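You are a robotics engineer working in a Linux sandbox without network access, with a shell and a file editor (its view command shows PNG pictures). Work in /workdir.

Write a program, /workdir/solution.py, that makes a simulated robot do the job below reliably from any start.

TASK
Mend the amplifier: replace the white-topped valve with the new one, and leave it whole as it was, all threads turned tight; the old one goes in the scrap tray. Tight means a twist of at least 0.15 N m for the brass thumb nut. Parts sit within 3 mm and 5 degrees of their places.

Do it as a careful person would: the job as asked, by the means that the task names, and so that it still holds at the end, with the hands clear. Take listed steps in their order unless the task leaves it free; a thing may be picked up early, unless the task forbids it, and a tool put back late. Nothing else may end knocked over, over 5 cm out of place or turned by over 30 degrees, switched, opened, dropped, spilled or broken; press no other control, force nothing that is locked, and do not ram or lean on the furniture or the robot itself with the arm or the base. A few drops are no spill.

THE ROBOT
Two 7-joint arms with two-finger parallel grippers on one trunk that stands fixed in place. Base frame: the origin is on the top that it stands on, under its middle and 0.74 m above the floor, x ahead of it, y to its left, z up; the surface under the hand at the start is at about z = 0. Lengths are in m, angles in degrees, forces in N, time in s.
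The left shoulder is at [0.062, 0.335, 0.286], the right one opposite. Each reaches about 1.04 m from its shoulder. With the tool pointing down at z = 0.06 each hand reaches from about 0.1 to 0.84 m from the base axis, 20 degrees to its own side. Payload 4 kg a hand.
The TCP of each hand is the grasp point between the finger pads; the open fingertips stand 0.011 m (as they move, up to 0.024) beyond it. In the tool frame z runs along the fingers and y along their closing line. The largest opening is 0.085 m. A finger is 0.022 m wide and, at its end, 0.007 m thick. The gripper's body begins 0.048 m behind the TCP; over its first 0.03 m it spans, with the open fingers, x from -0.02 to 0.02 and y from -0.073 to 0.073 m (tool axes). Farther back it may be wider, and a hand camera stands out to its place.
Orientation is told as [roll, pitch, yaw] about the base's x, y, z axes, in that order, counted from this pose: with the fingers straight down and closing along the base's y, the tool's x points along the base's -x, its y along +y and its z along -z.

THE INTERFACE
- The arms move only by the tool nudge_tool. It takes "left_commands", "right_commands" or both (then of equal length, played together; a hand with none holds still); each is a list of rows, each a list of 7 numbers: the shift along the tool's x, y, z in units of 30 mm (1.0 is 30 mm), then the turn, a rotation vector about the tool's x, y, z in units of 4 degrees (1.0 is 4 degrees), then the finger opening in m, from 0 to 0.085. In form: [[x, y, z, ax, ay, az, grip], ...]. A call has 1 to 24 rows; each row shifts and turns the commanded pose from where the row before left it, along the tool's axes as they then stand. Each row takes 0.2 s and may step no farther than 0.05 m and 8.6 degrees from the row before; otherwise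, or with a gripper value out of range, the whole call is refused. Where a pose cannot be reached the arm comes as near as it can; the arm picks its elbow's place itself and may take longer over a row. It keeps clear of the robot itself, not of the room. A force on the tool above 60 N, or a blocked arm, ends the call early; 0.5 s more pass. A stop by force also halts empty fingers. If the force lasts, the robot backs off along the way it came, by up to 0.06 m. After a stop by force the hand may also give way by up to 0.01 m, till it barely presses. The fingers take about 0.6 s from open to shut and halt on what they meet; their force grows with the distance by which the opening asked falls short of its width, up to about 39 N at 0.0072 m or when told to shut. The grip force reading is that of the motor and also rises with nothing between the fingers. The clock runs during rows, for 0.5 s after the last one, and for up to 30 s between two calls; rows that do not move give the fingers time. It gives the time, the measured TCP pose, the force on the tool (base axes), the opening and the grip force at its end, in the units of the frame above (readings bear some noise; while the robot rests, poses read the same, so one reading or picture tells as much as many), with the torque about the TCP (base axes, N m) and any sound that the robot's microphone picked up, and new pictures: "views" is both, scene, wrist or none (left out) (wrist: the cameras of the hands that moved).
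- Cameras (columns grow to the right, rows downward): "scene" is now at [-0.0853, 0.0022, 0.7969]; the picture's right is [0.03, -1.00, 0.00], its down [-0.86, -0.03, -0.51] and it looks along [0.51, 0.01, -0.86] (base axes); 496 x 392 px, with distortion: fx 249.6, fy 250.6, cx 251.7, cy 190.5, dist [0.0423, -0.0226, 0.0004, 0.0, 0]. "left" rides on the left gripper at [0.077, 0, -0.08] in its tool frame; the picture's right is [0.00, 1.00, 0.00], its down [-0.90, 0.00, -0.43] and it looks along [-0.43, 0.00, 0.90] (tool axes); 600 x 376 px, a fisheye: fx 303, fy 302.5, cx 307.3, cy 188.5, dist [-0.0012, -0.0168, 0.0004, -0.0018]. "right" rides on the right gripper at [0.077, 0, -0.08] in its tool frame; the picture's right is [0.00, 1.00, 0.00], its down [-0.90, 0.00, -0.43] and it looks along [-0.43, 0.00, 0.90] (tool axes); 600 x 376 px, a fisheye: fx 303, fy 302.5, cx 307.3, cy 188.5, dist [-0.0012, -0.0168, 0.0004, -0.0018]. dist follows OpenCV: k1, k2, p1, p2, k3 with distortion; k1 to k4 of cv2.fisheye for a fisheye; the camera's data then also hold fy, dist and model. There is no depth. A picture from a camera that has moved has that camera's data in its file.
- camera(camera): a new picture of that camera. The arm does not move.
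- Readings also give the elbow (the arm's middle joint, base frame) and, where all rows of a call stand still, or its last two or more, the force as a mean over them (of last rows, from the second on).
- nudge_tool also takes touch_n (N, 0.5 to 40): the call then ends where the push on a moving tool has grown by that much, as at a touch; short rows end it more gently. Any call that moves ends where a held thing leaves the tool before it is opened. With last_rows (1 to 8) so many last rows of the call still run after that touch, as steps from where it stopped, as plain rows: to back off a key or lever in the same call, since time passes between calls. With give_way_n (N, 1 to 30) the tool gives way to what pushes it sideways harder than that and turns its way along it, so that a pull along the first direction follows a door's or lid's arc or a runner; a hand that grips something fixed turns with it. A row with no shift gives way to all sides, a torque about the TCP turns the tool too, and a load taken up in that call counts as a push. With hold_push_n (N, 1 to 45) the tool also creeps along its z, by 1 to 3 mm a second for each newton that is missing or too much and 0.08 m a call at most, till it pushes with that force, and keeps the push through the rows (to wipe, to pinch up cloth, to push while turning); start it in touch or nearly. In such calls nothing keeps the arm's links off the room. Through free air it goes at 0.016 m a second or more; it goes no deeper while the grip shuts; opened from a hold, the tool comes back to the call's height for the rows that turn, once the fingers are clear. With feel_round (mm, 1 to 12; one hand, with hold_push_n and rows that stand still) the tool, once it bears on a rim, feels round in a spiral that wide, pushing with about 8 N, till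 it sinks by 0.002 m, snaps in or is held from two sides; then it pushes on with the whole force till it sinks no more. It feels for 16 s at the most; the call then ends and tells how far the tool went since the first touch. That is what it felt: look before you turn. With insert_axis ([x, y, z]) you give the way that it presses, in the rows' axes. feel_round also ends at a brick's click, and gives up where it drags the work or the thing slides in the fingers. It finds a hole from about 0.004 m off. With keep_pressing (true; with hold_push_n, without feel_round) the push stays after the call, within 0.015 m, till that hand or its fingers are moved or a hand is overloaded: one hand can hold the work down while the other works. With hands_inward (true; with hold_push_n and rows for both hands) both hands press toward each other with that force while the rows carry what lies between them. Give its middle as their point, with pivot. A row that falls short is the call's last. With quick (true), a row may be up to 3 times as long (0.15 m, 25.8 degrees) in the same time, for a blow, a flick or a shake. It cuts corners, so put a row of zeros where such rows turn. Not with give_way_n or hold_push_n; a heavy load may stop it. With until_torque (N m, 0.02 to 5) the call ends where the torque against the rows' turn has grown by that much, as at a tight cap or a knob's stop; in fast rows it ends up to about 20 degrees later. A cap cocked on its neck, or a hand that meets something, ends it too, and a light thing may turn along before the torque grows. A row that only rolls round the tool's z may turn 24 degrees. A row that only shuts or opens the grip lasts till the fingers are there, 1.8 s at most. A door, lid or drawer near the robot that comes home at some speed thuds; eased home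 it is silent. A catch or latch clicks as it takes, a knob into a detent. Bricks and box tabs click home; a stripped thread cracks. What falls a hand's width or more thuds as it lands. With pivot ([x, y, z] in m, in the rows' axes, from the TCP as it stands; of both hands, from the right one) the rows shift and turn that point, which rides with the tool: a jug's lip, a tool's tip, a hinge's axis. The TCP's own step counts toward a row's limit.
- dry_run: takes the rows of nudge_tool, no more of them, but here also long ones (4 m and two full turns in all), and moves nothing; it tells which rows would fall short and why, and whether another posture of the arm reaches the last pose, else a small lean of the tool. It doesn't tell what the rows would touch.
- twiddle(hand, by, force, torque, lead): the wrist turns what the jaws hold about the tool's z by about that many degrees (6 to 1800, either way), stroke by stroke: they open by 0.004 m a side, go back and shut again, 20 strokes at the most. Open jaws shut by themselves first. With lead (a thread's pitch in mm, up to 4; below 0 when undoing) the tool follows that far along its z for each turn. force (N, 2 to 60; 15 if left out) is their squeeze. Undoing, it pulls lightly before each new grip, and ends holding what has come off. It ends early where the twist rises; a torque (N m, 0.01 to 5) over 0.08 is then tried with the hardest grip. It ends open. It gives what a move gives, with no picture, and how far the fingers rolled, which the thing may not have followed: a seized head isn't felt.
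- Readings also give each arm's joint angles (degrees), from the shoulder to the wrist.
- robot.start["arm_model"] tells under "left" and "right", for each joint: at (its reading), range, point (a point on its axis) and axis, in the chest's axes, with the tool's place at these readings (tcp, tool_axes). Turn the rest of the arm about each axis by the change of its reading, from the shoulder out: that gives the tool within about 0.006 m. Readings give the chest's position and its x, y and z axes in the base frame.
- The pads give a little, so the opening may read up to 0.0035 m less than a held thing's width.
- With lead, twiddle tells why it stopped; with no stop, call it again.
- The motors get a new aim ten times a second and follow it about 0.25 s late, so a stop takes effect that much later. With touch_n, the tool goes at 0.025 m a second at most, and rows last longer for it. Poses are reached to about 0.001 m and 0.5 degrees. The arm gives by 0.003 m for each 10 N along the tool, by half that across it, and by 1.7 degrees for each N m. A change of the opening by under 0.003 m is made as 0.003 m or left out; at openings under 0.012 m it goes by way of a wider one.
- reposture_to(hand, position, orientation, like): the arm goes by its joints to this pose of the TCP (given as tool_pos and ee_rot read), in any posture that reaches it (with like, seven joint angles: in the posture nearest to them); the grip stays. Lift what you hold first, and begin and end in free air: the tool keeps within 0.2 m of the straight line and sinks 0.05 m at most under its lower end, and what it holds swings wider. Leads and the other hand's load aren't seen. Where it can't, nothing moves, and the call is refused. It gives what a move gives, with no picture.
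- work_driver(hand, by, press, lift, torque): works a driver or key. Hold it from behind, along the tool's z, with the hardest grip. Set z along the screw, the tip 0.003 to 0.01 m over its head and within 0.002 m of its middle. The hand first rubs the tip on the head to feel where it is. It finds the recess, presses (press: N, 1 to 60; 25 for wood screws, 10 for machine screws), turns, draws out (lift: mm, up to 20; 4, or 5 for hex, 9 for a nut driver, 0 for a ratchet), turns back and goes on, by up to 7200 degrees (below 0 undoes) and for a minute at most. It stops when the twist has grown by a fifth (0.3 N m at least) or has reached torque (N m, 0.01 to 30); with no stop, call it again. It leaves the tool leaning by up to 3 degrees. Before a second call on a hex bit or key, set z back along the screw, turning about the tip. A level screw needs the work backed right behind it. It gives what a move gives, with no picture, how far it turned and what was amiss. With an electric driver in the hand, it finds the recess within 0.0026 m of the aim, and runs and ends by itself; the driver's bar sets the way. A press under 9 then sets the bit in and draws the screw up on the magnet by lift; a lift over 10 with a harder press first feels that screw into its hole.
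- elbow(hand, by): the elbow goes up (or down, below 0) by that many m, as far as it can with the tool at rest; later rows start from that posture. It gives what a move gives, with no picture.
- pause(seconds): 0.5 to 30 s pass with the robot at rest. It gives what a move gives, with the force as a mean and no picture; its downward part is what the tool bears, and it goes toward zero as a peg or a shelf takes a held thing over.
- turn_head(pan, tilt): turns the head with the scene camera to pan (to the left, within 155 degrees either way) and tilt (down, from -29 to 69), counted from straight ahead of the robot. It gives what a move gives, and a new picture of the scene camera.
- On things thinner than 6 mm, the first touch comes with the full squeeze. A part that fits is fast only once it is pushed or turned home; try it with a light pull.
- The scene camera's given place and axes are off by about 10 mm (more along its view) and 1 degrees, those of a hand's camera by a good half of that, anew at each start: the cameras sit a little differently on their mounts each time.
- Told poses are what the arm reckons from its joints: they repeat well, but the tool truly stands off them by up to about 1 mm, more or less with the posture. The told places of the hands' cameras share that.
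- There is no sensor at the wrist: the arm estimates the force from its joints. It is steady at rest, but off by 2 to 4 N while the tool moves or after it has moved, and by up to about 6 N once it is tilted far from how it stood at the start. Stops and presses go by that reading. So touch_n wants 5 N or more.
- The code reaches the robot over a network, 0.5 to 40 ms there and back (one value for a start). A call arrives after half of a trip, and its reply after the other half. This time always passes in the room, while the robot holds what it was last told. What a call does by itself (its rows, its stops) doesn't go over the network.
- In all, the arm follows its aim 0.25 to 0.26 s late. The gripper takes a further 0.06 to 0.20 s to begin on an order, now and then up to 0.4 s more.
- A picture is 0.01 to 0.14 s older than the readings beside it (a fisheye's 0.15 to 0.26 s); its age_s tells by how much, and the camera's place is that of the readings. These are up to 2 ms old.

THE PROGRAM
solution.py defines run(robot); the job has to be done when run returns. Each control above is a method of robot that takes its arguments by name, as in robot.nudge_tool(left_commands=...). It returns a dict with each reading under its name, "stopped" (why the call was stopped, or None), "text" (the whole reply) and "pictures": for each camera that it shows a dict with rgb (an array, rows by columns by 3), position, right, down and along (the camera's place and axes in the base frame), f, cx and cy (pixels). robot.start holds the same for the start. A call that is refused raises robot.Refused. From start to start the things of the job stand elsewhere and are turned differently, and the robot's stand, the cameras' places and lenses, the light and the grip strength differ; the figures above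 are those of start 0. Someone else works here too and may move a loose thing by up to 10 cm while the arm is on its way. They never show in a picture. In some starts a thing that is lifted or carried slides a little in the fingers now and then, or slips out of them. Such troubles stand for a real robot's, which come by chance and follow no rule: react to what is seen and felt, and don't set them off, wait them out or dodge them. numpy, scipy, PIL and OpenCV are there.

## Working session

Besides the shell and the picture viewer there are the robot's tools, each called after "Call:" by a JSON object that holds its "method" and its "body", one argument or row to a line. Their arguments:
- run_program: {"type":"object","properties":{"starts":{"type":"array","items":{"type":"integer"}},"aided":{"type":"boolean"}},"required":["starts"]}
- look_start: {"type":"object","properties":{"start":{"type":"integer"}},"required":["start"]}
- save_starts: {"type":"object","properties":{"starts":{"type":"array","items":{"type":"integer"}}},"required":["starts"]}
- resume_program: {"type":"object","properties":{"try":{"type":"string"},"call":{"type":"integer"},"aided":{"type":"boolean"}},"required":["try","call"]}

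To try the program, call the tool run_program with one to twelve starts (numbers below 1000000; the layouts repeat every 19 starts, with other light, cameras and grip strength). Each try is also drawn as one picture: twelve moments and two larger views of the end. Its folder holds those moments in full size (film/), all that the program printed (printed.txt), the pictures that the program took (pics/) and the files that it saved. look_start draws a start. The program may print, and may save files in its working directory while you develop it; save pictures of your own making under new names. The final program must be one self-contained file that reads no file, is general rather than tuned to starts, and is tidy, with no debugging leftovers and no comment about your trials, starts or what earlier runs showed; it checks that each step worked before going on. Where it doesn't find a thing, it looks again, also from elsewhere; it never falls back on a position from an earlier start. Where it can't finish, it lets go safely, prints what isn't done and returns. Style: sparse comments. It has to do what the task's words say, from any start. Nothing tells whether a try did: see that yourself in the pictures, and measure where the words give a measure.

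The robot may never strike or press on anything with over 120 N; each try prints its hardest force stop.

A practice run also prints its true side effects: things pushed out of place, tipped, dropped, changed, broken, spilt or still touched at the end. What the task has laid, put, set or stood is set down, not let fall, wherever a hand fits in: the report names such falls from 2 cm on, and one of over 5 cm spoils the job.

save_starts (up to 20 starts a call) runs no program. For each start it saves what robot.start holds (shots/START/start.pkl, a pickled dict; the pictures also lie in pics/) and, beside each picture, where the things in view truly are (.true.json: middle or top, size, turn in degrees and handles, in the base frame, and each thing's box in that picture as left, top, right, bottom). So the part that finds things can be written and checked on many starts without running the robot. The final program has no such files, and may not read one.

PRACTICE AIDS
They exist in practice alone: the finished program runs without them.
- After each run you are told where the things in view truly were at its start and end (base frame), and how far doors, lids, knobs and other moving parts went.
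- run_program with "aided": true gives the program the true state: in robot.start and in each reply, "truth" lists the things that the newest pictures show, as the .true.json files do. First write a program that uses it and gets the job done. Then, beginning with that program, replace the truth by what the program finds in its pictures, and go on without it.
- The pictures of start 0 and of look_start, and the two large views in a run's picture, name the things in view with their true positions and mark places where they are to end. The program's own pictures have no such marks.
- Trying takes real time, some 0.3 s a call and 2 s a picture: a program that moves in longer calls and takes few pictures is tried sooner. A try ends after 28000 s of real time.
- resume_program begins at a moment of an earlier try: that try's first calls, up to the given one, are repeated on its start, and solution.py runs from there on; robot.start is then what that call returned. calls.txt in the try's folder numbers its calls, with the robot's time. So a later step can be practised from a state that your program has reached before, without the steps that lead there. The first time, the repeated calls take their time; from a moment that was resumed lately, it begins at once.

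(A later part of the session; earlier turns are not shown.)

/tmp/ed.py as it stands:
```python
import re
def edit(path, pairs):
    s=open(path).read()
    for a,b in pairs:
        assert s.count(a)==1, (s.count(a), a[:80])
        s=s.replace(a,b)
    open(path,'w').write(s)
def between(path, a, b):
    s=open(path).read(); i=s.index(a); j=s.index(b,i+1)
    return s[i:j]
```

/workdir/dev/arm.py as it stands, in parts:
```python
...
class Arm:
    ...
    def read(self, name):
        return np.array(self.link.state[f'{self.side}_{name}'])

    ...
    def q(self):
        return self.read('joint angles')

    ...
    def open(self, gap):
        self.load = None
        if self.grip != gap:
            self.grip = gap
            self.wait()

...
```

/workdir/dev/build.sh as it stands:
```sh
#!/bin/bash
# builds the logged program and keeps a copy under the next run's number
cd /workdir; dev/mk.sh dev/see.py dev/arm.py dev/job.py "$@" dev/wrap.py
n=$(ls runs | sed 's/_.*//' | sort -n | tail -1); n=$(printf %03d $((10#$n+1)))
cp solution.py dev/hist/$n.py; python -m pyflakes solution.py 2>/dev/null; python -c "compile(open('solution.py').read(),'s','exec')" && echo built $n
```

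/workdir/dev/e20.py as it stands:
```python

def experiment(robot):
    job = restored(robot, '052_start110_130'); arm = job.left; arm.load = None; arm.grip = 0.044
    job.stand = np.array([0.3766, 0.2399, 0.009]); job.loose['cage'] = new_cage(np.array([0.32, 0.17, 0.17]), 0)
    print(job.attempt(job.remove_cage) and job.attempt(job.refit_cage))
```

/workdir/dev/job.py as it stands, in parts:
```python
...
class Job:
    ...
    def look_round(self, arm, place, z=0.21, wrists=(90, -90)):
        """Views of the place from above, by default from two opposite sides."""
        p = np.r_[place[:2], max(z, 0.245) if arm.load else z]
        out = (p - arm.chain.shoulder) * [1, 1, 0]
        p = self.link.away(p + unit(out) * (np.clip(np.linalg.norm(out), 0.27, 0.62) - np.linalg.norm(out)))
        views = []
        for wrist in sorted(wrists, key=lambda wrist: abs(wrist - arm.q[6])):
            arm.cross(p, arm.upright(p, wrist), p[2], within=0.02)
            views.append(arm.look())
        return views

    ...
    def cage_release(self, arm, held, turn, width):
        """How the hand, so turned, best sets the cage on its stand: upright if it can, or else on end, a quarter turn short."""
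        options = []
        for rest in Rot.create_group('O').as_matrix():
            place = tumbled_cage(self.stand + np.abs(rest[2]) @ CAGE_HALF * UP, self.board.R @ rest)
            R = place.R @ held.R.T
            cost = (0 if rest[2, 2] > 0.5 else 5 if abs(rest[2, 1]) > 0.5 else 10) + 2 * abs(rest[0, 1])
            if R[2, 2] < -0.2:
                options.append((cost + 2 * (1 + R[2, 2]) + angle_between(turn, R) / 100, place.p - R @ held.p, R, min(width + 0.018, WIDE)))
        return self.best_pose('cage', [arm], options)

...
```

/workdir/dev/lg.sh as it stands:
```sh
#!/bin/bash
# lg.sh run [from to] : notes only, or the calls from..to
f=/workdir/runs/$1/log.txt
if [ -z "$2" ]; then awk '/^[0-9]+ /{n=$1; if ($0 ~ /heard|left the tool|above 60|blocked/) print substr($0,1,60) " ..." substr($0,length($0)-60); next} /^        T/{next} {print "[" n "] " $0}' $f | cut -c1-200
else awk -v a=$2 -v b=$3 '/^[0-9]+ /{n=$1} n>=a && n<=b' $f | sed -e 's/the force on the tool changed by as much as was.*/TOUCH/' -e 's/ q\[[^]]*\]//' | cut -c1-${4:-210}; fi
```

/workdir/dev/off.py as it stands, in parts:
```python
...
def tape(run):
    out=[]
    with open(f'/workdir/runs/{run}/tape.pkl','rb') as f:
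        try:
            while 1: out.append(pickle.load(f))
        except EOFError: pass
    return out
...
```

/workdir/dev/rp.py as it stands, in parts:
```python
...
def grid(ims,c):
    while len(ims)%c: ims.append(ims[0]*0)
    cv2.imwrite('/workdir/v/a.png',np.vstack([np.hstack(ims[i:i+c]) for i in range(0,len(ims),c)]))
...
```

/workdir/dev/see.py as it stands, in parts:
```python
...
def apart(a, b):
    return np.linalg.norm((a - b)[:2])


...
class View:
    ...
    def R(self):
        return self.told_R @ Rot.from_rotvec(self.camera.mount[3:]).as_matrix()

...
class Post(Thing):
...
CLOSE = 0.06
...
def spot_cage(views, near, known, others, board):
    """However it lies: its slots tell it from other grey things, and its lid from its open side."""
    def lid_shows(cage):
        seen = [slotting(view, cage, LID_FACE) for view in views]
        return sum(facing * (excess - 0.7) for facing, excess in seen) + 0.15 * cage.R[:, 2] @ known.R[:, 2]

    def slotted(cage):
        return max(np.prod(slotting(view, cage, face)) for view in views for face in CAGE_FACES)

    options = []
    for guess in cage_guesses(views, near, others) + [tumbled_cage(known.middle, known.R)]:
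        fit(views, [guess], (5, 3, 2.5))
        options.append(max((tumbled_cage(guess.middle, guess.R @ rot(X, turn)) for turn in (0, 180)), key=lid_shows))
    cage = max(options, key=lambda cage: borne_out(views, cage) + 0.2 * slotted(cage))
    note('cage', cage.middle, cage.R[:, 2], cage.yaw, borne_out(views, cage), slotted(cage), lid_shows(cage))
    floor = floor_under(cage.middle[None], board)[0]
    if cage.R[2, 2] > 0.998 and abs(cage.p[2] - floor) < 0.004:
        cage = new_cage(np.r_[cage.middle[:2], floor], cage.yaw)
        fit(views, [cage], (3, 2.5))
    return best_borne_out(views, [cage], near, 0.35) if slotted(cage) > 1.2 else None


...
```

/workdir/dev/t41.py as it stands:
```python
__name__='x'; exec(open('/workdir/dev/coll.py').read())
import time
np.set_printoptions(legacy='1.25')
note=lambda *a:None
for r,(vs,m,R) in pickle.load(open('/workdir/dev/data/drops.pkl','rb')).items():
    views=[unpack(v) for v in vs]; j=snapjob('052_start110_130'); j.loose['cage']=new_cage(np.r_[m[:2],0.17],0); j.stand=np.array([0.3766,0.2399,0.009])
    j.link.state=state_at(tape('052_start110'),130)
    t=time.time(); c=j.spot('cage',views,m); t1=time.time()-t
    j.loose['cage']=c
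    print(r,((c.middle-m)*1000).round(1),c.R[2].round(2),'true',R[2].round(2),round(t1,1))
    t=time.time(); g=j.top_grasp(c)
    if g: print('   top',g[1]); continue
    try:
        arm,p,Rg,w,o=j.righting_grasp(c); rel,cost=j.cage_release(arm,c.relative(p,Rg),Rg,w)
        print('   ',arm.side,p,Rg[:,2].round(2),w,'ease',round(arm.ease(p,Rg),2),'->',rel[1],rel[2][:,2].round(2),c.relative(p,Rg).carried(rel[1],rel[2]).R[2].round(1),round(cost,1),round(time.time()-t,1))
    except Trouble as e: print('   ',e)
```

```bash
cd /workdir && dev/lg.sh 063_start110; echo; dev/lg.sh 065_start110; echo; dev/lg.sh 064_start110 | head -30; dev/lg.sh 064_start110 14 62 230
```

```text
[12] cage [0.2666 0.0889 0.1159] [0.1475 0.161  0.9759] 14.334720401305388 0.6017543859649123 2.7217403583870627 6.903813690276799
[12] best [ 0.2666  0.0889  0.1159 14.3347] [0.6]
[24] cage [0.2657 0.0898 0.1162] [0.1843 0.1532 0.9708] 14.152920046402796 0.5650741350906096 2.693598682485596 5.004490218551505
[24] best [ 0.2657  0.0898  0.1162 14.1529] [0.57]
[24] found cage [0.2657 0.0898 0.1162] 14.152920046402796 39.73127376064352 [0.32 0.17 0.21 0.  ]
[24] righting 0.26021266856509384 ('left', array([0.2733, 0.0962, 0.1565]), array([-0.1843, -0.1532, -0.9708]), 0.05)
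[30] release left [0.3766 0.2402 0.0911] [-0.      0.0018 -1.    ] [ 0. -0.  1.]
[52] cage [0.376  0.2404 0.0505] [ 0.0414 -0.0165  0.999 ] 0.16852535517753123 0.6409090909090909 2.5697564125882475 6.399473965545818
[52] best [0.3772 0.2402 0.049  0.2991] [0.61]
[52] found cage [0.3772 0.2402 0.049 ] 0.29910767994158377 0.0 [0.3768 0.2402 0.049  0.0963]
[64] cage [0.3774 0.2397 0.0506] [-0.0041  0.0014  1.    ] -179.77134653994742 0.6393939393939394 2.6471219237431876 6.545537855248991
[64] best [   0.3772    0.24      0.049  -179.7205] [0.64]
[64] found cage [0.3772 0.24   0.049 ] -179.72045403457122 0.0 [0.3772 0.2402 0.049  0.2991]
[70] best [0.2985 0.0397 0.0325 0.1677] [0.36 0.36 0.36 0.36 0.36 0.36]
[70] amp [0.2699 0.0396 0.    ] 0.16506664614480332 [0.5  0.25]
[75] close [-0.0002  0.0007  0.    ] 359.19310515506197 0.4076923076923077
[84] amp still 0.5212765957446809
[97] best [0.2986 0.0398 0.0325 0.2283] [0.29 0.29 0.29 0.29 0.29 0.29]
[97] amp [0.2701 0.0397 0.    ] 0.22754597584743247 [0.22 0.37]
[97] lid [0.0001 0.0006 0.0016] 0.03171347453688231 0.6933962264150944
[97] cpu 12.385091079

[12] cage [0.3499 0.3654 0.0428] [-0.0005 -0.089  -0.996 ] 173.8567801466802 0.5809128630705395 0.9627230422406138 -0.1494042689576953
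[24] cage [0.3494 0.3646 0.0428] [-0.0049 -0.0937 -0.9956] 173.87944444586435 0.5479930191972077 1.001059323909988 -0.14933851526540415
[36] cage [0.3503 0.3647 0.0432] [ 0.0045 -0.0887 -0.996 ] -6.340596701210965 0.5952848722986247 1.5072728246392388 -0.14940716723949385
[36] best [ 0.3503  0.3647  0.0432 -6.3406] [0.6]
[48] cage [0.3497 0.3637 0.0429] [-0.0059 -0.0611 -0.9981] -6.278437404069118 0.5590909090909091 1.5973803673373286 0.14993438602449397
[48] best [ 0.3497  0.3637  0.0429 -6.2784] [0.56]
[48] found cage [0.3497 0.3637 0.0429] -6.278437404069118 -95.55899693265006 [0.32 0.17 0.21 0.  ]
[48] righting 7.9752356664950685 ('left', array([0.3493, 0.3609, 0.0832]), array([ 0.0495,  0.4431, -0.8951]), 0.05)
[54] release left [0.3765 0.2808 0.0735] [ 0.0016 -0.865  -0.5018] [-0.  1.  0.]
[76] cage [0.3756 0.2409 0.0686] [ 0.0245 -0.9997  0.0028] 1.4057996284024603 0.6060606060606061 2.4512247048258136 0.09115411796792776
[76] best [0.3756 0.2409 0.0686 1.4058] [0.61]
[76] found cage [0.3756 0.2409 0.0686] 1.4057996284024603 -88.59379627443836 [0.3758 0.2397 0.068  0.0963]
[76] righting 3.6010474482611428 ('left', array([0.3766, 0.2073, 0.1288]), array([-0.0087,  0.256 , -0.9667]), 0.05)
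[83] release left [0.3765 0.3003 0.0828] [ 0.0024 -0.9661 -0.2582] [ 0. -0.  1.]
[105] cage [0.3761 0.2388 0.0501] [-0.0053  0.0077  1.    ] -179.89472526430598 0.656060606060606 2.6677146187809555 6.668433713290475
[105] best [   0.376     0.2391    0.049  -179.8916] [0.6]
[105] found cage [0.376  0.2391 0.049 ] -179.89163130926767 0.0 [0.3768 0.2397 0.049  0.0963]
[117] cage [0.3748 0.2396 0.051 ] [ 0.045  -0.0233  0.9987] 179.99484796813695 0.6227272727272727 2.709562563736481 6.506187640034433
[117] best [   0.376     0.2392    0.049  -179.8568] [0.6]
[117] found cage [0.376  0.2392 0.049 ] -179.8567901197913 0.0 [   0.376     0.2391    0.049  -179.8916]
[123] best [0.2986 0.0398 0.0325 0.2263] [0.36 0.36 0.36 0.36 0.36 0.36]
[123] amp [0.2701 0.0397 0.    ] 0.22034924140610937 [0.49 0.26]
[129] close [-0.0001  0.0011  0.    ] 0.5216567143288842 0.3816793893129771
[136] amp still 0.5212765957446809
[149] best [0.2986 0.0399 0.0325 0.1521] [0.29 0.29 0.29 0.29 0.29 0.29]
[149] amp [0.2701 0.0398 0.    ] 0.15749633975562766 [0.23 0.37]
[149] lid [ 0.0002 -0.0005  0.0017] -0.1370842299922483 0.75
[149] cpu 16.481941705

[12] cage [0.2467 0.1934 0.071 ] [ 0.2797  0.7884 -0.5479] -76.2490482234368 0.7722132471728594 1.9063968861100684 -0.08218283330256383
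[12] best [  0.2467   0.1934   0.071  -76.249 ] [0.77]
[24] cage [0.2471 0.1934 0.0712] [ 0.2796  0.7882 -0.5483] -76.28191988385485 0.7818181818181819 1.8460656479011437 0.1499999798025387
[24] best [  0.2471   0.1934   0.0712 -76.2819] [0.78]
[24] found cage [0.2471 0.1934 0.0712] -76.28191988385485 70.46882512623 [0.32 0.17 0.21 0.  ]
[24] righting 10.207157302067355 ('left', array([0.2932, 0.1973, 0.1004]), array([-0.3477, -0.4492, -0.823 ]), 0.08)
[30] release left [0.3765 0.2592 0.12  ] [ 0.0031 -0.865  -0.5017] [-0. -1.  0.]
[52] cage [0.3772 0.2412 0.0692] [0.9999 0.0116 0.0014] -89.33748447557556 0.41818181818181815 1.9887542797541835 0.08155920911693401
[52] best [  0.3772   0.2412   0.0692 -89.3375] [0.42]
[52] found cage [0.3772 0.2412 0.0692] -89.33748447557556 0.6630384774593407 [  0.3774   0.2411   0.068  -89.9037]
[52] righting 6.006881969040128 ('left', array([0.3462, 0.2413, 0.1297]), array([ 0.0015, -0.0065, -1.    ]), 0.05)
[58] release left [0.3456 0.2401 0.1285] [ 0.0021 -0.0039 -1.    ] [ 0. -1. -0.]
[80] cage [0.3767 0.2411 0.0693] [ 1.      0.0035 -0.0008] -89.7975041447433 0.4348484848484849 2.08278147611707 0.08166407382756662
[80] best [  0.3767   0.2411   0.0693 -89.7975] [0.43]
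[80] found cage [0.3767 0.2411 0.0693] -89.7975041447433 0.20212234018583441 [  0.3768   0.2405   0.068  -89.9037]
[80] righting 6.004998141157682 ('left', array([0.3457, 0.2415, 0.1299]), array([-0.0007, -0.0084, -1.    ]), 0.05)
[90] release left [0.3449 0.2395 0.129 ] [ 0.0025  0.0049 -1.    ] [-0. -1.  0.]
[112] cage [0.3765 0.2395 0.0688] [ 1.     -0.001   0.0058] 89.94472545302823 0.44696969696969696 2.4490175204825393 0.07853796069620773
[112] best [ 0.3765  0.2395  0.0688 89.9447] [0.45]
[112] found cage [0.3765 0.2395 0.0688] 89.94472545302823 -0.05475051035885761 [  0.3766   0.2397   0.068  -89.9037]
[112] righting 6.003815731502113 ('left', array([0.3451, 0.2397, 0.1291]), array([ 0.0058, -0.0016, -1.    ]), 0.05)
[118] release left [0.3448 0.2395 0.1287] [-0.0041  0.0051 -1.    ] [ 0.  1. -0.]
[140] cage [0.3743 0.2409 0.0695] [1.     0.0053 0.0008] -89.69416733822226 0.5257575757575758 2.2175879164187005 0.07138339424696268
[140] best [  0.3743   0.2409   0.0695 -89.6942] [0.53]
[140] found cage [0.3743 0.2409 0.0695] -89.69416733822226 0.30608194597562755 [ 0.3747  0.2406  0.068  90.0963]
[140] righting 6.003667102664222 ('left', array([0.3433, 0.241 , 0.1299]), array([ 0.0009, -0.0051, -1.    ]), 0.05)
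[147] release left [0.3456 0.2399 0.1292] [-0.0009 -0.0001 -1.    ] [ 0. -1. -0.]
[169] cage [0.3758 0.2401 0.0687] [0.9999 0.0134 0.0008] -89.23258274629836 0.40454545454545454 2.4946955015646686 0.0729334691158931
[169] best [  0.3758   0.2401   0.0687 -89.2326] [0.4]
[169] found cage [0.3758 0.2401 0.0687] -89.23258274629836 0.7675518737082831 [  0.3753   0.2404   0.068  -89.9037]
14 316.9 search.look_round.look.picture R {'seconds': 0.5} [213.4,-273.4,774.9] [-45.7,-34.7,80.7] F[1.0,1.3,1.6] g85.3 
15  search.look_round.look.picture L 
16 319.9 search.look_round.cross.travel L12  [275.5,171.7,269.9] [-0.1,0.0,97.7] F[0.0,-0.3,0.1] g44.4 
17 320.9 search.look_round.look.picture R {'seconds': 0.5} [213.5,-273.3,774.9] [-45.7,-34.7,80.7] F[1.2,1.3,1.5] g85.3 
18  search.look_round.look.picture L 
19 323.8 search.look_round.cross.travel L12  [275.7,171.7,269.7] [0.0,-0.1,-172.2] F[1.9,-1.1,1.4] g44.4 
20 324.9 search.look_round.look.picture R {'seconds': 0.5} [213.5,-273.3,774.9] [-45.7,-34.7,80.7] F[1.2,1.3,1.5] g85.3 
21  search.look_round.look.picture L 
22 327.8 search.look_round.cross.travel L12  [275.3,171.5,270.5] [0.0,0.1,-82.5] F[0.2,0.7,0.4] g44.4 
23 328.8 search.look_round.look.picture R {'seconds': 0.5} [213.5,-273.3,774.9] [-45.7,-34.7,80.7] F[1.2,1.2,1.5] g85.3 
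24  search.look_round.look.picture L 
cage [0.2471 0.1934 0.0712] [ 0.2796  0.7882 -0.5483] -76.28191988385485 0.7818181818181819 1.8460656479011437 0.1499999798025387
best [  0.2471   0.1934   0.0712 -76.2819] [0.78]
found cage [0.2471 0.1934 0.0712] -76.28191988385485 70.46882512623 [0.32 0.17 0.21 0.  ]
righting 10.207157302067355 ('left', array([0.2932, 0.1973, 0.1004]), array([-0.3477, -0.4492, -0.823 ]), 0.08)
25 332.4 stand_cage.reach_for.open.wait L1  [275.2,171.5,270.5] [0.0,0.1,-82.6] F[0.2,0.7,0.4] g84.8 
26 334.8 stand_cage.reach_for.cross.travel L9  [314.3,223.6,270.3] [-33.4,8.5,-25.2] F[0.7,0.3,0.1] g84.8 
27 336.1 stand_cage.reach_for.cross.travel L4  [314.2,224.3,149.9] [-34.1,8.4,-25.4] F[0.7,1.3,0.9] g84.8 
28 339.2 remove_cage.stand_cage.reach_for.feel L13 {'touch_n': 7} [293.7,197.6,101.3] [-33.6,8.6,-25.4] F[0.8,1.1,0.5] g84.8 
29 340.7 stand_cage.take.shut.wait L1  [293.5,197.5,101.3] [-33.6,8.6,-25.3] F[0.6,1.3,1.2] g79.9 
        T black valve cage [247,193,71] -9.0 123
30 343.6 experiment.remove_cage.stand_cage.move L12  [293.7,197.5,191.0] [-33.4,8.4,-25.3] F[1.8,1.8,-0.8] g79.9 
        T black valve cage [248,193,161] -9.0 123
release left [0.3765 0.2592 0.12  ] [ 0.0031 -0.865  -0.5017] [-0. -1.  0.]
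31 345.1 touch_down.cross.rise.move L5  [293.0,197.8,300.8] [-33.4,8.4,-25.3] F[1.7,0.9,-1.4] g79.9 
        T black valve cage [247,194,270] -9.0 123
32 348.2 set_down.touch_down.cross.travel L12  [376.3,259.7,300.4] [0.6,-59.8,-90.3] F[1.4,-0.1,0.0] g79.9 
        T black valve cage [377,240,249] -118.0 90
33 349.7 set_down.touch_down.cross.travel L4  [376.5,259.4,165.7] [0.6,-59.8,-90.5] F[1.4,1.7,0.0] g79.9 
        T black valve cage [377,240,114] -116.0 90
34 351.8 put_aside.set_down.touch_down.feel L8 {'touch_n': 7} [376.7,259.7,127.3] [0.6,-59.7,-90.5] F[1.8,1.4,0.8] g79.9 
        T black valve cage [377,240,76] -113.0 90
35 353.9 put_aside.set_down.touch_down.feel L15 {'touch_n': 7} [377.3,260.0,120.4] [0.4,-59.8,-90.4] F[2.0,0.5,1.3] g79.9 stopped in row 8 (left hand): TOUCH
        T black valve cage [378,241,69] -111.0 90
36 355.1 put_aside.set_down.touch_down.feel L11 {'touch_n': 7} [377.3,260.4,120.2] [0.3,-60.0,-90.3] F[1.9,0.7,2.8] g79.9 stopped in row 4 (left hand): TOUCH
        T black valve cage [378,241,68] -111.0 90
        T valve [299,-219,24] 166.0 94
37 356.1 put_aside.set_down.open.wait L1  [377.2,259.6,120.1] [0.3,-60.0,-90.3] F[2.3,1.4,2.1] g85.3 
        T black valve cage [378,241,68] 16.0 90
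38 357.6 put_aside.set_down.back_off.move L5  [376.5,312.0,150.0] [0.4,-59.8,-90.2] F[1.7,-0.2,1.3] g85.3 
39 359.1 look_round.cross.rise.move L5  [376.4,311.7,271.0] [0.4,-59.6,-90.3] F[2.1,0.5,1.8] g85.3 
40 362.2 search.look_round.cross.travel L12  [377.2,239.5,270.5] [-0.3,0.3,-151.5] F[0.2,1.8,1.3] g85.3 
41 363.2 search.look_round.look.picture R {'seconds': 0.5} [213.4,-273.4,774.9] [-45.7,-34.7,80.7] F[1.1,1.6,1.7] g85.3 
42  search.look_round.look.picture L 
43 366.2 search.look_round.cross.travel L12  [377.1,240.1,270.4] [-0.4,0.0,118.3] F[1.4,0.7,0.1] g85.3 
44 367.2 search.look_round.look.picture R {'seconds': 0.5} [213.5,-273.3,774.9] [-45.7,-34.7,80.7] F[1.0,1.8,1.6] g85.3 
45  search.look_round.look.picture L 
46 372.6 search.look_round.cross.travel L24  [377.0,240.0,270.1] [0.4,0.3,-61.6] F[-0.9,-1.0,1.2] g85.3 
47 373.6 search.look_round.look.picture R {'seconds': 0.5} [213.5,-273.4,774.9] [-45.7,-34.7,80.7] F[0.9,1.6,1.7] g85.3 
48  search.look_round.look.picture L 
49 379.0 search.look_round.cross.travel L24  [377.3,239.8,270.6] [-0.1,-0.4,113.3] F[-0.7,-0.6,0.9] g85.3 
50 381.7 search.look_round.cross.travel L11  [377.3,239.7,270.6] [0.1,-0.1,28.5] F[0.3,0.2,1.0] g85.3 
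51 382.7 search.look_round.look.picture R {'seconds': 0.5} [213.5,-273.3,774.9] [-45.7,-34.7,80.7] F[1.0,1.8,2.0] g85.3 
52  search.look_round.look.picture L 
cage [0.3772 0.2412 0.0692] [0.9999 0.0116 0.0014] -89.33748447557556 0.41818181818181815 1.9887542797541835 0.08155920911693401
best [  0.3772   0.2412   0.0692 -89.3375] [0.42]
found cage [0.3772 0.2412 0.0692] -89.33748447557556 0.6630384774593407 [  0.3774   0.2411   0.068  -89.9037]
righting 6.006881969040128 ('left', array([0.3462, 0.2413, 0.1297]), array([ 0.0015, -0.0065, -1.    ]), 0.05)
53 389.8 stand_cage.reach_for.cross.travel L20  [345.9,240.3,270.2] [0.1,0.4,-178.8] F[1.6,0.6,0.8] g85.3 
54 390.9 stand_cage.reach_for.cross.travel L3  [345.3,240.5,190.1] [0.1,0.2,-179.1] F[0.3,1.4,2.5] g85.3 
55 391.6 reach_for.cross.travel.arrive L1  [346.2,241.9,188.9] [0.6,0.2,-179.6] F[0.9,0.0,1.7] g85.3 
56 394.6 remove_cage.stand_cage.reach_for.feel L12 {'touch_n': 7} [346.3,241.6,129.4] [0.6,0.1,-179.5] F[-0.5,1.4,2.4] g85.3 
57 396.4 stand_cage.take.shut.wait L1  [346.2,241.4,129.7] [0.6,0.2,-179.6] F[-0.3,0.6,0.7] g50.0 
        T black valve cage [378,241,68] 73.0 90
        T valve [299,-218,24] 166.0 94
58 399.3 experiment.remove_cage.stand_cage.move L12  [346.9,241.4,219.7] [0.6,0.0,-179.5] F[0.5,1.0,-0.8] g50.0 
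        T black valve cage [378,241,158] 40.0 90
release left [0.3456 0.2401 0.1285] [ 0.0021 -0.0039 -1.    ] [ 0. -1. -0.]
59 400.6 touch_down.cross.rise.move L4  [346.8,241.9,300.1] [0.6,0.0,-179.5] F[-0.1,0.8,-0.7] g50.0 
        T black valve cage [378,242,239] 41.0 90
60 401.5 set_down.touch_down.cross.travel L1  [345.8,241.1,299.6] [0.1,-0.1,179.9] F[1.3,0.4,-0.8] g50.0 
        T black valve cage [377,241,238] -51.0 90
61 403.0 set_down.touch_down.cross.travel L4  [345.7,240.2,173.0] [0.1,0.0,179.9] F[1.2,0.8,-0.4] g50.0 
        T black valve cage [377,240,111] -50.0 90
62 405.1 put_aside.set_down.touch_down.feel L8 {'touch_n': 7} [345.7,240.5,133.8] [0.1,-0.1,179.9] F[0.3,1.2,1.1] g50.0 
        T black valve cage [377,241,72] -48.0 90
```

```bash
cd /workdir && cat > /tmp/e3.py <<'EOF'
exec(open('/tmp/ed.py').read())
edit('/workdir/dev/job.py',[
("""else 10) + 2 * abs(rest[0, 1])
            if R[2, 2] < -0.2:""","""else 10) + 3 * abs(rest[0, 2])
            if R[2, 2] < -0.2 and abs(rest[0, 1]) < 0.5:"""),
("sorted(wrists, key=lambda wrist: abs(wrist - arm.q[6]))","sorted(wrists, reverse=bool(arm.q[6] > 0))")])
edit('/workdir/dev/see.py',[
("if slotted(cage) > 1.2 else None","if slotted(cage) > (1.2 if apart(cage.middle, near) < CLOSE else 0.7) else None")])
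EOF
python /tmp/e3.py; dev/build.sh dev/e20.py; python dev/t41.py
```

```text
built 066
53 [ 0. -0. -0.] [-0.13 -0.1   0.99] true [-0.13 -0.1   0.99] 1.6
    left [0.2725 0.0958 0.1559] [-0.1  -0.13 -0.99] 0.05 ease 1 -> [0.3766 0.2399 0.0905] [-0. -0. -1.] [0. 0. 1.] 0.2 0.1
54 [ 0.  0. -0.] [-0.79 -0.28 -0.55] true [-0.79 -0.28 -0.55] 1.5
    left [0.2933 0.1974 0.1008] [-0.35 -0.45 -0.82] 0.08 ease 1 -> [0.3766 0.2585 0.1195] [ 0.   -0.87 -0.5 ] [ 0. -1. -0.] 9.9 0.4
55 [-0. -0.  0.] [ 0.01  1.   -0.  ] true [ 0.01  1.   -0.  ] 1.5
    right [0.2292 0.1821 0.0977] [ 0.86  0.09 -0.5 ] 0.05 ease 1 -> [0.3766 0.2347 0.0891] [-0.    0.5  -0.87] [0. 0. 1.] 1.8 0.8
56 [ 0.  0. -0.] [ 0.    0.07 -1.  ] true [-0.   -0.07 -1.  ] 1.5
    left [0.3494 0.361  0.083 ] [ 0.05  0.44 -0.9 ] 0.05 ease 0.56 -> [0.3765 0.28   0.0733] [ 0.   -0.87 -0.5 ] [ 0.  1. -0.] 6.9 0.8
57 [ 0. -0.  0.] [ 0.01  0.06 -1.  ] true [ 0.01  0.06 -1.  ] 1.6
    left [0.368  0.373  0.0828] [ 0.09  0.44 -0.9 ] 0.05 ease 0.6 -> [0.3765 0.28   0.0733] [ 0.   -0.87 -0.5 ] [0. 1. 0.] 6.9 0.8
58 [-0.2  0.2 -1.2] [0. 0. 1.] true [-0.01 -0.    1.  ] 1.7
   top [0.377  0.2415 0.0905]
59 [ 0. -0.  0.] [-0.93  0.37 -0.  ] true [-0.93 -0.37  0.  ] 1.5
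    right [0.2486 0.2127 0.0905] [ 0.62  0.   -0.79] 0.08 ease 1 -> [0.3591 0.2399 0.1206] [ 0.5   0.   -0.87] [-0.  1. -0.] 7.4 0.4
60 [ 0. -0. -0.] [ 0.01 -1.    0.  ] true [ 0.01 -1.    0.  ] 1.5
    left [0.1151 0.2164 0.0664] [-0.69  0.17 -0.71] 0.05 ease 1 -> [0.3765 0.2783 0.0754] [ 0.   -0.71 -0.71] [ 0. -1. -0.] 6.6 0.5
61 [ 0. -0.  0.] [-0.95  0.18 -0.27] true [-0.95  0.18 -0.27] 1.6
    left [0.2266 0.2003 0.0854] [ 0.23  0.34 -0.91] 0.08 ease 0.27 -> [0.3765 0.2914 0.0526] [ 0.   -0.5  -0.87] [-1. -0.  0.] 15.1 0.2
62 [ 0. -0.  0.] [-0.11 -0.51  0.85] true [-0.11 -0.51  0.85] 1.5
    left [0.2693 0.1114 0.1697] [-0.03 -0.3  -0.95] 0.05 ease 1 -> [0.3766 0.2372 0.0901] [-0.    0.26 -0.97] [0. 0. 1.] 0.6 0.2
```

Call:
{"method": "resume_program", "body": {
  "try": "054_start110",
  "call": 148,
  "aided": true
}}

```text
start 110: the program ran to its end; ended at 544 s after 152 calls; force stops 0; side effects: none; picture: runs/066_start110/film.png
truly, at the start (base frame, m): black valve cage middle [0.271, 0.04, 0.105], turned -90.0 degrees; valve middle [0.271, 0.074, 0.097], turned -90.0 degrees; valve middle [0.305, -0.219, 0.025], turned 87.0 degrees; brass thumb nut middle [0.271, 0.04, 0.152], turned -90.0 degrees; white-topped valve middle [0.271, 0.006, 0.097], turned -90.0 degrees; scrap tray top [0.235, 0.245, 0.013], turned -90.0 degrees; amplifier leaflet middle [0.553, 0.092, 0.133], turned -91.0 degrees; valve amplifier middle [0.299, 0.04, 0.084], turned -90.0 degrees; scrap tray middle [0.235, 0.245, 0.021], turned -90.0 degrees; blue parts board middle [0.295, 0.04, 0.013], turned -90.0 degrees
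truly, at the end (base frame, m): black valve cage middle [0.27, 0.04, 0.105], turned -90.0 degrees; valve middle [0.271, 0.074, 0.097], turned -90.0 degrees; valve middle [0.299, -0.218, 0.024], turned 166.0 degrees; brass thumb nut middle [0.361, -0.135, 0.016], turned -10.0 degrees; white-topped valve middle [0.271, 0.006, 0.097], turned -90.0 degrees; scrap tray top [0.234, 0.245, 0.013], turned -89.0 degrees; valve amplifier middle [0.299, 0.04, 0.084], turned -90.0 degrees; blue parts board middle [0.295, 0.04, 0.013], turned -90.0 degrees; scrap tray middle [0.234, 0.245, 0.021], turned -89.0 degrees; amplifier leaflet middle [0.553, 0.092, 0.133], turned -91.0 degrees
True
```

Call:
{"method": "resume_program", "body": {
  "try": "055_start110",
  "call": 148,
  "aided": true
}}

```text
start 110: the program ran to its end; ended at 493 s after 122 calls; force stops 0; side effects: none; picture: runs/067_start110/film.png
truly, at the start (base frame, m): black valve cage middle [0.271, 0.04, 0.105], turned -90.0 degrees; valve middle [0.271, 0.074, 0.097], turned -90.0 degrees; valve middle [0.305, -0.219, 0.025], turned 87.0 degrees; brass thumb nut middle [0.271, 0.04, 0.152], turned -90.0 degrees; white-topped valve middle [0.271, 0.006, 0.097], turned -90.0 degrees; scrap tray top [0.235, 0.245, 0.013], turned -90.0 degrees; amplifier leaflet middle [0.553, 0.092, 0.133], turned -91.0 degrees; valve amplifier middle [0.299, 0.04, 0.084], turned -90.0 degrees; scrap tray middle [0.235, 0.245, 0.021], turned -90.0 degrees; blue parts board middle [0.295, 0.04, 0.013], turned -90.0 degrees
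truly, at the end (base frame, m): black valve cage middle [0.271, 0.04, 0.105], turned -90.0 degrees; valve middle [0.271, 0.074, 0.097], turned -90.0 degrees; valve middle [0.299, -0.218, 0.024], turned 166.0 degrees; brass thumb nut middle [0.361, -0.135, 0.016], turned -10.0 degrees; white-topped valve middle [0.271, 0.006, 0.097], turned -90.0 degrees; scrap tray top [0.235, 0.245, 0.013], turned -90.0 degrees; valve amplifier middle [0.299, 0.04, 0.084], turned -90.0 degrees; blue parts board middle [0.295, 0.04, 0.013], turned -90.0 degrees; scrap tray middle [0.235, 0.245, 0.021], turned -90.0 degrees; amplifier leaflet middle [0.553, 0.092, 0.133], turned -91.0 degrees
True
```

Call:
{"method": "resume_program", "body": {
  "try": "059_start110",
  "call": 149,
  "aided": true
}}

```text
start 110: the program ran to its end; ended at 605 s after 175 calls; force stops 0; side effects: none; picture: runs/068_start110/film.png
truly, at the start (base frame, m): black valve cage middle [0.271, 0.04, 0.105], turned -90.0 degrees; valve middle [0.271, 0.074, 0.097], turned -90.0 degrees; valve middle [0.305, -0.219, 0.025], turned 87.0 degrees; brass thumb nut middle [0.271, 0.04, 0.152], turned -90.0 degrees; white-topped valve middle [0.271, 0.006, 0.097], turned -90.0 degrees; scrap tray top [0.235, 0.245, 0.013], turned -90.0 degrees; amplifier leaflet middle [0.553, 0.092, 0.133], turned -91.0 degrees; valve amplifier middle [0.299, 0.04, 0.084], turned -90.0 degrees; scrap tray middle [0.235, 0.245, 0.021], turned -90.0 degrees; blue parts board middle [0.295, 0.04, 0.013], turned -90.0 degrees
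truly, at the end (base frame, m): black valve cage middle [0.27, 0.04, 0.105], turned 90.0 degrees; valve middle [0.271, 0.074, 0.097], turned -90.0 degrees; valve middle [0.299, -0.218, 0.024], turned 166.0 degrees; brass thumb nut middle [0.361, -0.135, 0.016], turned -10.0 degrees; white-topped valve middle [0.271, 0.006, 0.097], turned -90.0 degrees; scrap tray top [0.235, 0.245, 0.013], turned -90.0 degrees; valve amplifier middle [0.299, 0.04, 0.084], turned -90.0 degrees; blue parts board middle [0.295, 0.04, 0.013], turned -90.0 degrees; scrap tray middle [0.235, 0.245, 0.021], turned -90.0 degrees; amplifier leaflet middle [0.553, 0.092, 0.133], turned -91.0 degrees
True
```

Call:
{"method": "resume_program", "body": {
  "try": "060_start110",
  "call": 149,
  "aided": true
}}

```text
start 110: the program ran to its end; ended at 617 s after 186 calls; force stops 0; side effects: none; picture: runs/069_start110/film.png
truly, at the start (base frame, m): black valve cage middle [0.271, 0.04, 0.105], turned -90.0 degrees; valve middle [0.271, 0.074, 0.097], turned -90.0 degrees; valve middle [0.305, -0.219, 0.025], turned 87.0 degrees; brass thumb nut middle [0.271, 0.04, 0.152], turned -90.0 degrees; white-topped valve middle [0.271, 0.006, 0.097], turned -90.0 degrees; scrap tray top [0.235, 0.245, 0.013], turned -90.0 degrees; amplifier leaflet middle [0.553, 0.092, 0.133], turned -91.0 degrees; valve amplifier middle [0.299, 0.04, 0.084], turned -90.0 degrees; scrap tray middle [0.235, 0.245, 0.021], turned -90.0 degrees; blue parts board middle [0.295, 0.04, 0.013], turned -90.0 degrees
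truly, at the end (base frame, m): black valve cage middle [0.27, 0.039, 0.105], turned 90.0 degrees; valve middle [0.271, 0.074, 0.097], turned -90.0 degrees; valve middle [0.299, -0.218, 0.024], turned 166.0 degrees; brass thumb nut middle [0.361, -0.135, 0.016], turned -10.0 degrees; white-topped valve middle [0.271, 0.006, 0.097], turned -90.0 degrees; scrap tray top [0.235, 0.245, 0.013], turned -90.0 degrees; valve amplifier middle [0.299, 0.04, 0.084], turned -90.0 degrees; blue parts board middle [0.295, 0.04, 0.013], turned -90.0 degrees; scrap tray middle [0.235, 0.245, 0.021], turned -90.0 degrees; amplifier leaflet middle [0.553, 0.092, 0.133], turned -91.0 degrees
True
```

Call:
{"method": "resume_program", "body": {
  "try": "061_start110",
  "call": 150,
  "aided": true
}}

```text
start 110: the program ran to its end; ended at 501 s after 121 calls; force stops 0; side effects: none; picture: runs/070_start110/film.png
truly, at the start (base frame, m): black valve cage middle [0.271, 0.04, 0.105], turned -90.0 degrees; valve middle [0.271, 0.074, 0.097], turned -90.0 degrees; valve middle [0.305, -0.219, 0.025], turned 87.0 degrees; brass thumb nut middle [0.271, 0.04, 0.152], turned -90.0 degrees; white-topped valve middle [0.271, 0.006, 0.097], turned -90.0 degrees; scrap tray top [0.235, 0.245, 0.013], turned -90.0 degrees; amplifier leaflet middle [0.553, 0.092, 0.133], turned -91.0 degrees; valve amplifier middle [0.299, 0.04, 0.084], turned -90.0 degrees; scrap tray middle [0.235, 0.245, 0.021], turned -90.0 degrees; blue parts board middle [0.295, 0.04, 0.013], turned -90.0 degrees
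truly, at the end (base frame, m): black valve cage middle [0.271, 0.039, 0.105], turned 90.0 degrees; valve middle [0.271, 0.074, 0.097], turned -90.0 degrees; valve middle [0.299, -0.219, 0.024], turned 166.0 degrees; brass thumb nut middle [0.361, -0.135, 0.016], turned -10.0 degrees; white-topped valve middle [0.271, 0.006, 0.097], turned -90.0 degrees; scrap tray top [0.233, 0.247, 0.013], turned -90.0 degrees; valve amplifier middle [0.299, 0.04, 0.084], turned -90.0 degrees; blue parts board middle [0.295, 0.04, 0.013], turned -90.0 degrees; scrap tray middle [0.233, 0.247, 0.021], turned -90.0 degrees; amplifier leaflet middle [0.553, 0.092, 0.133], turned -91.0 degrees
True
```

Call:
{"method": "resume_program", "body": {
  "try": "062_start110",
  "call": 150,
  "aided": true
}}

```text
start 110: the program ran to its end; ended at 446 s after 96 calls; force stops 0; side effects: none; picture: runs/071_start110/film.png
truly, at the start (base frame, m): black valve cage middle [0.271, 0.04, 0.105], turned -90.0 degrees; valve middle [0.271, 0.074, 0.097], turned -90.0 degrees; valve middle [0.305, -0.219, 0.025], turned 87.0 degrees; brass thumb nut middle [0.271, 0.04, 0.152], turned -90.0 degrees; white-topped valve middle [0.271, 0.006, 0.097], turned -90.0 degrees; scrap tray top [0.235, 0.245, 0.013], turned -90.0 degrees; amplifier leaflet middle [0.553, 0.092, 0.133], turned -91.0 degrees; valve amplifier middle [0.299, 0.04, 0.084], turned -90.0 degrees; scrap tray middle [0.235, 0.245, 0.021], turned -90.0 degrees; blue parts board middle [0.295, 0.04, 0.013], turned -90.0 degrees
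truly, at the end (base frame, m): black valve cage middle [0.27, 0.04, 0.105], turned -90.0 degrees; valve middle [0.271, 0.074, 0.097], turned -90.0 degrees; valve middle [0.299, -0.218, 0.024], turned 166.0 degrees; brass thumb nut middle [0.361, -0.135, 0.016], turned -10.0 degrees; white-topped valve middle [0.271, 0.006, 0.097], turned -90.0 degrees; scrap tray top [0.235, 0.245, 0.013], turned -90.0 degrees; valve amplifier middle [0.299, 0.04, 0.084], turned -90.0 degrees; blue parts board middle [0.295, 0.04, 0.013], turned -90.0 degrees; scrap tray middle [0.235, 0.245, 0.021], turned -90.0 degrees; amplifier leaflet middle [0.553, 0.092, 0.133], turned -91.0 degrees
True
```

```bash
cd /workdir && for r in 066 067 068 069 070 071; do echo == $r; dev/lg.sh ${r}_start110 | grep -E "righting|release|TROUBLE|lid|close|heard|\] cage" | cut -c1-170; done; ls runs/068_start110/pics | tail -30 | tr '\n' ' '
```

```text
== 066
[12] cage [0.2467 0.1933 0.0711] [ 0.279   0.7887 -0.5478] -76.25163752672701 0.7657512116316639 1.8929911575296337 -0.08217228051567611
[24] cage [0.2471 0.1934 0.0711] [ 0.2801  0.7878 -0.5485] 103.76750275923214 0.7696969696969697 1.8242412480049421 0.14999981726949976
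[24] righting 13.206530307923362 ('left', array([0.2932, 0.1974, 0.1004]), array([-0.347 , -0.4496, -0.823 ]), 0.08)
[30] release left [0.3765 0.2588 0.12  ] [ 0.0014 -0.8653 -0.5012] [-0.  1. -0.]
[51] cage [0.3773 0.2402 0.0695] [ 0.9999  0.0133 -0.0002] 90.7627844040842 0.40606060606060607 2.0382239293104956 0.08140798625881544
[51] righting 6.893450276821255 ('left', array([0.3463, 0.2404, 0.13  ]), array([-0.  , -0.01, -1.  ]), 0.05)
[57] release left [0.3765 0.2092 0.1287] [ 0.0022 -0.0015 -1.    ] [ 0.  1. -0.]
[78] cage [0.3765 0.2392 0.0679] [ 0.0012  1.     -0.0029] 179.92970550183162 0.5742424242424242 2.76710582069185 0.08198101081365844
[78] righting 3.1870663448455057 ('left', array([0.3765, 0.2793, 0.0731]), array([-0.0025, -0.8675, -0.4975]), 0.05)
[85] release left [0.3766 0.2343 0.0901] [-0.0028  0.4964 -0.8681] [ 0. -0.  1.]
[106] cage [0.3764 0.24   0.0504] [-0.0028 -0.007   1.    ] -0.6824739503597334 0.6530303030303031 2.671960540401031 6.614245597205335
[118] cage [0.3775 0.24   0.0503] [-0.0395 -0.0079  0.9992] -0.7776997947889582 0.65 2.5713200239236356 6.579888251025613
[131] close [-0.0001  0.0013  0.    ] 0.30646088301573954 0.3816793893129771
[152] lid [-0.0004 -0.      0.0015] 0.010806871047945005 0.7547169811320755
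== 067
[12] cage [0.2687 0.1865 0.092 ] [-0.9951 -0.0987  0.0025] -84.33428515676022 0.6261829652996845 2.674316835721326 0.00037147542636533775
[12] righting 3.0973482282158002 ('right', array([0.2288, 0.1826, 0.0973]), array([ 0.8608,  0.0828, -0.5021]), 0.05)
[22] release right [0.3766 0.2347 0.0892] [-0.0026  0.5023 -0.8647] [0. 0. 1.]
[46] cage [0.3729 0.2412 0.0513] [ 0.0752 -0.0263  0.9968] -0.4467320564667696 0.5378787878787878 2.7945806607542725 6.2958425871906725
[46] righting 0.052470414795775196 ('left', array([0.3761, 0.2401, 0.0927]), array([-0.0752,  0.0263, -0.9968]), 0.05)
[54] release left [0.3766 0.2402 0.0908] [-0.      0.0022 -1.    ] [-0. -0.  1.]
[76] cage [0.3773 0.2401 0.0502] [-0.     -0.0093  1.    ] -179.69019394456842 0.646969696969697 2.672182342520325 6.479814668895515
[88] cage [0.377  0.2401 0.0503] [ 0.0106 -0.0122  0.9999] -179.62113732403725 0.6439393939393939 2.6010048781216777 6.329673599049902
[99] close [-0.0005  0.0005  0.    ] 359.17096390519134 0.43846153846153846
[122] lid [ 0.0001 -0.0001  0.0018] -0.09308120334487653 0.6857142857142857
== 068
[12] cage [0.2907 0.213  0.0545] [ 0.0059 -1.      0.0025] 0.6890311150056968 0.6682847896440129 2.1250541979586925 0.01980037134039463
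[12] righting 11.090263970758812 ('right', array([0.2484, 0.2129, 0.0904]), array([ 0.6164,  0.0017, -0.7875]), 0.08)
[21] release right [0.3588 0.2398 0.1206] [ 0.5023  0.0026 -0.8647] [-0.  1. -0.]
[45] cage [0.3744 0.2398 0.0684] [-0.0104  0.9999 -0.0038] 0.595841509338846 0.5848484848484848 2.394878547685851 0.07534124088969085
[45] righting 3.1891582746213425 ('left', array([0.374 , 0.28  , 0.0735]), array([ 0.007 , -0.8679, -0.4967]), 0.05)
[52] release left [0.3766 0.2342 0.0896] [-0.0014  0.5093 -0.8606] [0. 0. 1.]
[73] cage [0.3767 0.2401 0.0488] [ 0.0077  0.0186 -0.9998] -0.20461466048289623 0.5166666666666667 1.8552606650657717 -0.14996945582410115
[73] righting 8.288381615643736 ('left', array([0.3764, 0.2341, 0.0888]), array([ 0.0084,  0.5161, -0.8565]), 0.05)
[81] release left [0.3765 0.28   0.0743] [ 0.0036 -0.8692 -0.4944] [-0.  1. -0.]
[103] cage [0.3772 0.2373 0.0684] [ 0.0029 -1.     -0.0011] -179.83153008634704 0.5757575757575758 2.4766399701370405 0.09565495124511557
[103] righting 3.585244098328389 ('left', array([0.3775, 0.2035, 0.1285]), array([-0.0034,  0.2599, -0.9656]), 0.05)
[109] release left [0.3767 0.2999 0.0825] [-0.0023 -0.9658 -0.2594] [ 0. -0.  1.]
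[130] cage [0.3758 0.2391 0.0505] [ 0.0366 -0.0159  0.9992] -179.5358745582208 0.65 2.656505457709309 6.212291277084452
[142] cage [0.3757 0.239  0.0506] [ 0.0354 -0.0153  0.9993] 0.49719621151340826 0.646969696969697 2.7105820715966127 5.968726814070084
[154] close [-0.      0.0002  0.    ] 0.576476378768242 0.3333333333333333
[175] lid [-0.0001  0.      0.0017] 0.009753354219365296 0.7216981132075472
== 069
[12] cage [0.0761 0.2241 0.0584] [-0.9735  0.2286 -0.0002] -103.21322934947962 0.509090909090909 2.4134013223862474 -2.759326448196104e-05
[24] cage [0.0777 0.2254 0.0591] [-0.9719  0.2353  0.0018] 76.39177841468285 0.6450304259634888 2.34355057343002 0.14999614612644174
[24] righting 7.2112181301582385 ('left', array([0.115 , 0.2163, 0.0665]), array([-0.6875,  0.1709, -0.7058]), 0.05)
[34] release left [0.3766 0.2789 0.0756] [-0.0015 -0.7034 -0.7108] [ 0. -1.  0.]
[56] cage [0.3766 0.2401 0.0683] [ 0.0007 -1.     -0.0004] -179.96234172084235 0.6287878787878788 2.948522840644594 0.0858586466843612
[56] righting 3.581829081825388 ('left', array([0.3766, 0.2064, 0.1284]), array([ 0.0003,  0.2592, -0.9658]), 0.05)
[65] release left [0.3767 0.3005 0.083 ] [-0.0021 -0.9656 -0.2602] [ 0. -0.  1.]
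[86] cage [0.3758 0.2384 0.0484] [ 0.017   0.0055 -0.9998] 0.32499838553147853 0.5242424242424243 1.6238632632012542 -0.14997604449823887
[86] righting 8.304166124583212 ('left', array([0.3752, 0.2329, 0.0884]), array([ 0.0118,  0.5048, -0.8632]), 0.05)
[93] release left [0.3766 0.2803 0.0743] [-0.0009 -0.8652 -0.5014] [-0.  1.  0.]
[114] cage [0.3755 0.2401 0.0681] [ 0.0134 -0.9999  0.0018] -179.23381247552226 0.5848484848484848 2.4775002811616806 0.0965238962648689
[114] righting 3.589253976055981 ('left', array([0.3761, 0.2065, 0.1283]), array([-0.0059,  0.257 , -0.9664]), 0.05)
[121] release left [0.3765 0.3001 0.0825] [ 0.0008 -0.9655 -0.2605] [0. 0. 1.]
[142] cage [0.3768 0.2399 0.0504] [-0.001   0.0045  1.    ] 0.72574576451916 0.6651515151515152 2.8473725059426953 7.010184059348335
[154] cage [0.376  0.24   0.0506] [0.0264 0.0068 0.9996] -179.16412046176296 0.6621212121212121 2.692995188510728 6.725827578533537
[166] close [-0.0004  0.0007  0.    ] 359.11095250909676 0.45454545454545453
[186] lid [-0.0005 -0.0002  0.0018] -0.254628056388025 0.6872037914691943
== 070
[12] cage [0.2313 0.2479 0.058 ] [-0.9633 -0.0544 -0.2627] -32.227462503224864 0.6908127208480566 2.056874560141484 -0.03940369126167587
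[24] cage [0.2315 0.2478 0.0582] [-0.9624 -0.0554 -0.266 ] -32.63862725026516 0.6956521739130435 2.397731459527854 0.14999903138416742
[24] righting 21.333133652752466 ('left', array([0.2267, 0.2004, 0.0852]), array([ 0.2322,  0.3409, -0.911 ]), 0.08)
[31] release left [0.3769 0.2586 0.1203] [-0.003  -0.8669 -0.4984] [-0.  1. -0.]
[52] cage [0.3763 0.2412 0.0694] [-0.9999 -0.0142  0.0027] -89.18355450593633 0.47575757575757577 2.65580769462351 0.07326892571628192
[52] righting 5.477276389234682 ('left', array([0.3427, 0.2411, 0.1296]), array([ 0.2563, -0.0018, -0.9666]), 0.05)
[58] release left [0.3765 0.3002 0.0827] [ 0.0011 -0.9657 -0.2597] [-0.  0.  1.]
[79] cage [0.3763 0.2397 0.0502] [-0.0041 -0.0145  0.9999] 0.004302968575963933 0.6454545454545455 2.6433983628535427 6.767005778847206
[91] cage [0.3779 0.2393 0.0504] [-0.0515  0.0003  0.9987] 0.11414697612322541 0.6121212121212121 2.5863424197961367 6.4608581666883795
[102] close [-0.0001  0.0014  0.    ] 0.3926348673083295 0.3893129770992366
[121] lid [ 0.0003 -0.0004  0.0018] -0.33335189165503953 0.7203791469194313
== 071
[12] cage [0.2704 0.0917 0.1341] [-0.0453  0.5296  0.847 ] 15.965123743062392 0.5572916666666666 2.125514461304464 4.592254062208975
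[24] cage [0.2708 0.0919 0.1334] [-0.0485  0.526   0.8491] -163.93475337854548 0.6128500823723229 1.573589774559623 3.1486375509423934
[24] righting 0.6885565090993762 ('left', array([0.2696, 0.1114, 0.1697]), array([-0.0293, -0.2998, -0.9536]), 0.05)
29 347.0 stand_cage.take.shut.wait L1  [269.1,111.3,170.2] [ ...] F[-0.7,-0.2,2.0] g50.0 q[35,6,6,133,-28,37,-114] heard: pop
30 349.9 experiment.remove_cage.stand_cage.move L12  [265.2, ...F[-0.1,0.8,-0.9] g50.0 q[30,-6,9,127,-20,56,-117] heard: snap
[30] release left [0.3766 0.237  0.0905] [-0.0006  0.2596 -0.9657] [ 0. -0.  1.]
[51] cage [0.3753 0.2401 0.0506] [ 0.0458 -0.021   0.9987] -179.96345184700812 0.6106060606060606 2.7648862281428097 6.683024284122681
[63] cage [0.3786 0.2399 0.0506] [-0.0527 -0.0149  0.9985] 179.99294815208933 0.6045454545454545 2.6430981974511374 6.897891226614762
[75] close [-0.     0.001  0.   ] 0.2941551083056595 0.32061068702290074
[96] lid [-0.0006  0.0005  0.0017] -0.17735434362464803 0.6933962264150944
293_left.json 293_left.png 312_left.json 312_left.png 315_left.json 315_left.png 319_left.json 319_left.png 322_left.json 322_left.png 325_left.json 325_left.png 328_left.json 328_left.png 331_left.json 331_left.png 334_left.json 334_left.png 337_left.json 337_left.png 341_left.json 341_left.png 347_left.json 347_left.png 354_left.json 354_left.png 366_left.json 366_left.png 369_left.json 369_left.png 
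```

```bash
cd /workdir && cat runs/052_start1*/log.txt runs/026_start1*/log.txt | grep heard | sed -E 's/^[0-9]+ [0-9.]+ ([a-z_.]+) .*heard: (.*)$/\1 \2/' | cut -c1-110 | sort | uniq -c | sort -rn | head -50; cat > dev/t42.py <<'EOF'
exec(open('/workdir/dev/rp.py').read())
ims=[]
for run,ns in (('068_start110',(36,39,42,45)),('066_start110',(42,45,48,51))):
    t=tape(run)
    for n in ns:
        while t[n][0]!='camera': n+=1
        im=t[n][2]['pictures']['left']['rgb']; im=(255*(im/255)**0.6).astype(np.uint8)[...,::-1]
        ims.append(cv2.resize(im[0:220,190:430],None,fx=1.7,fy=1.7,interpolation=cv2.INTER_CUBIC))
grid(ims,4)
EOF
python dev/t42.py
```

```text
     21 fit_new_valve.insert.wait snap
     18 take_old_valve.take_valve.back_off.move pop
      3 take_valve.take.shut.wait pop
      3 square_new_valve.shut.wait pop
      2 square_new_valve.open.wait snap
      2 set_down.touch_down.cross.travel thud | stopped in row 3 (left hand): the held thing left the tool; the comman
      1 square_new_valve.wait snap
      1 set_down.touch_down.cross.travel thud | stopped in row 18 (left hand): the held thing left the tool; the comma
      1 set_down.touch_down.cross.travel thud | stopped in row 14 (left hand): the held thing left the tool; the comma
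      1 remove_cage.take_cage.reach_for.feel snap, snap | stopped in row 2 (left hand): the force on the tool changed 
      1 remove_cage.take_cage.reach_for.feel snap | stopped in row 3 (left hand): the force on the tool changed by as 
      1 remove_cage.take_cage.reach_for.feel pop, pop | stopped in row 7 (left hand): the force on the tool changed by
      1 remove_cage.take_cage.reach_for.feel pop | stopped in row 6 (left hand): the force on the tool changed by as m
      1 remove_cage.take_cage.reach_for.feel pop | stopped in row 3 (left hand): the force on the tool changed by as m
      1 refit_cage.take_cage.back_off.move thud | stopped in row 8 (left hand): the held thing left the tool; the comm
      1 recover snap
```

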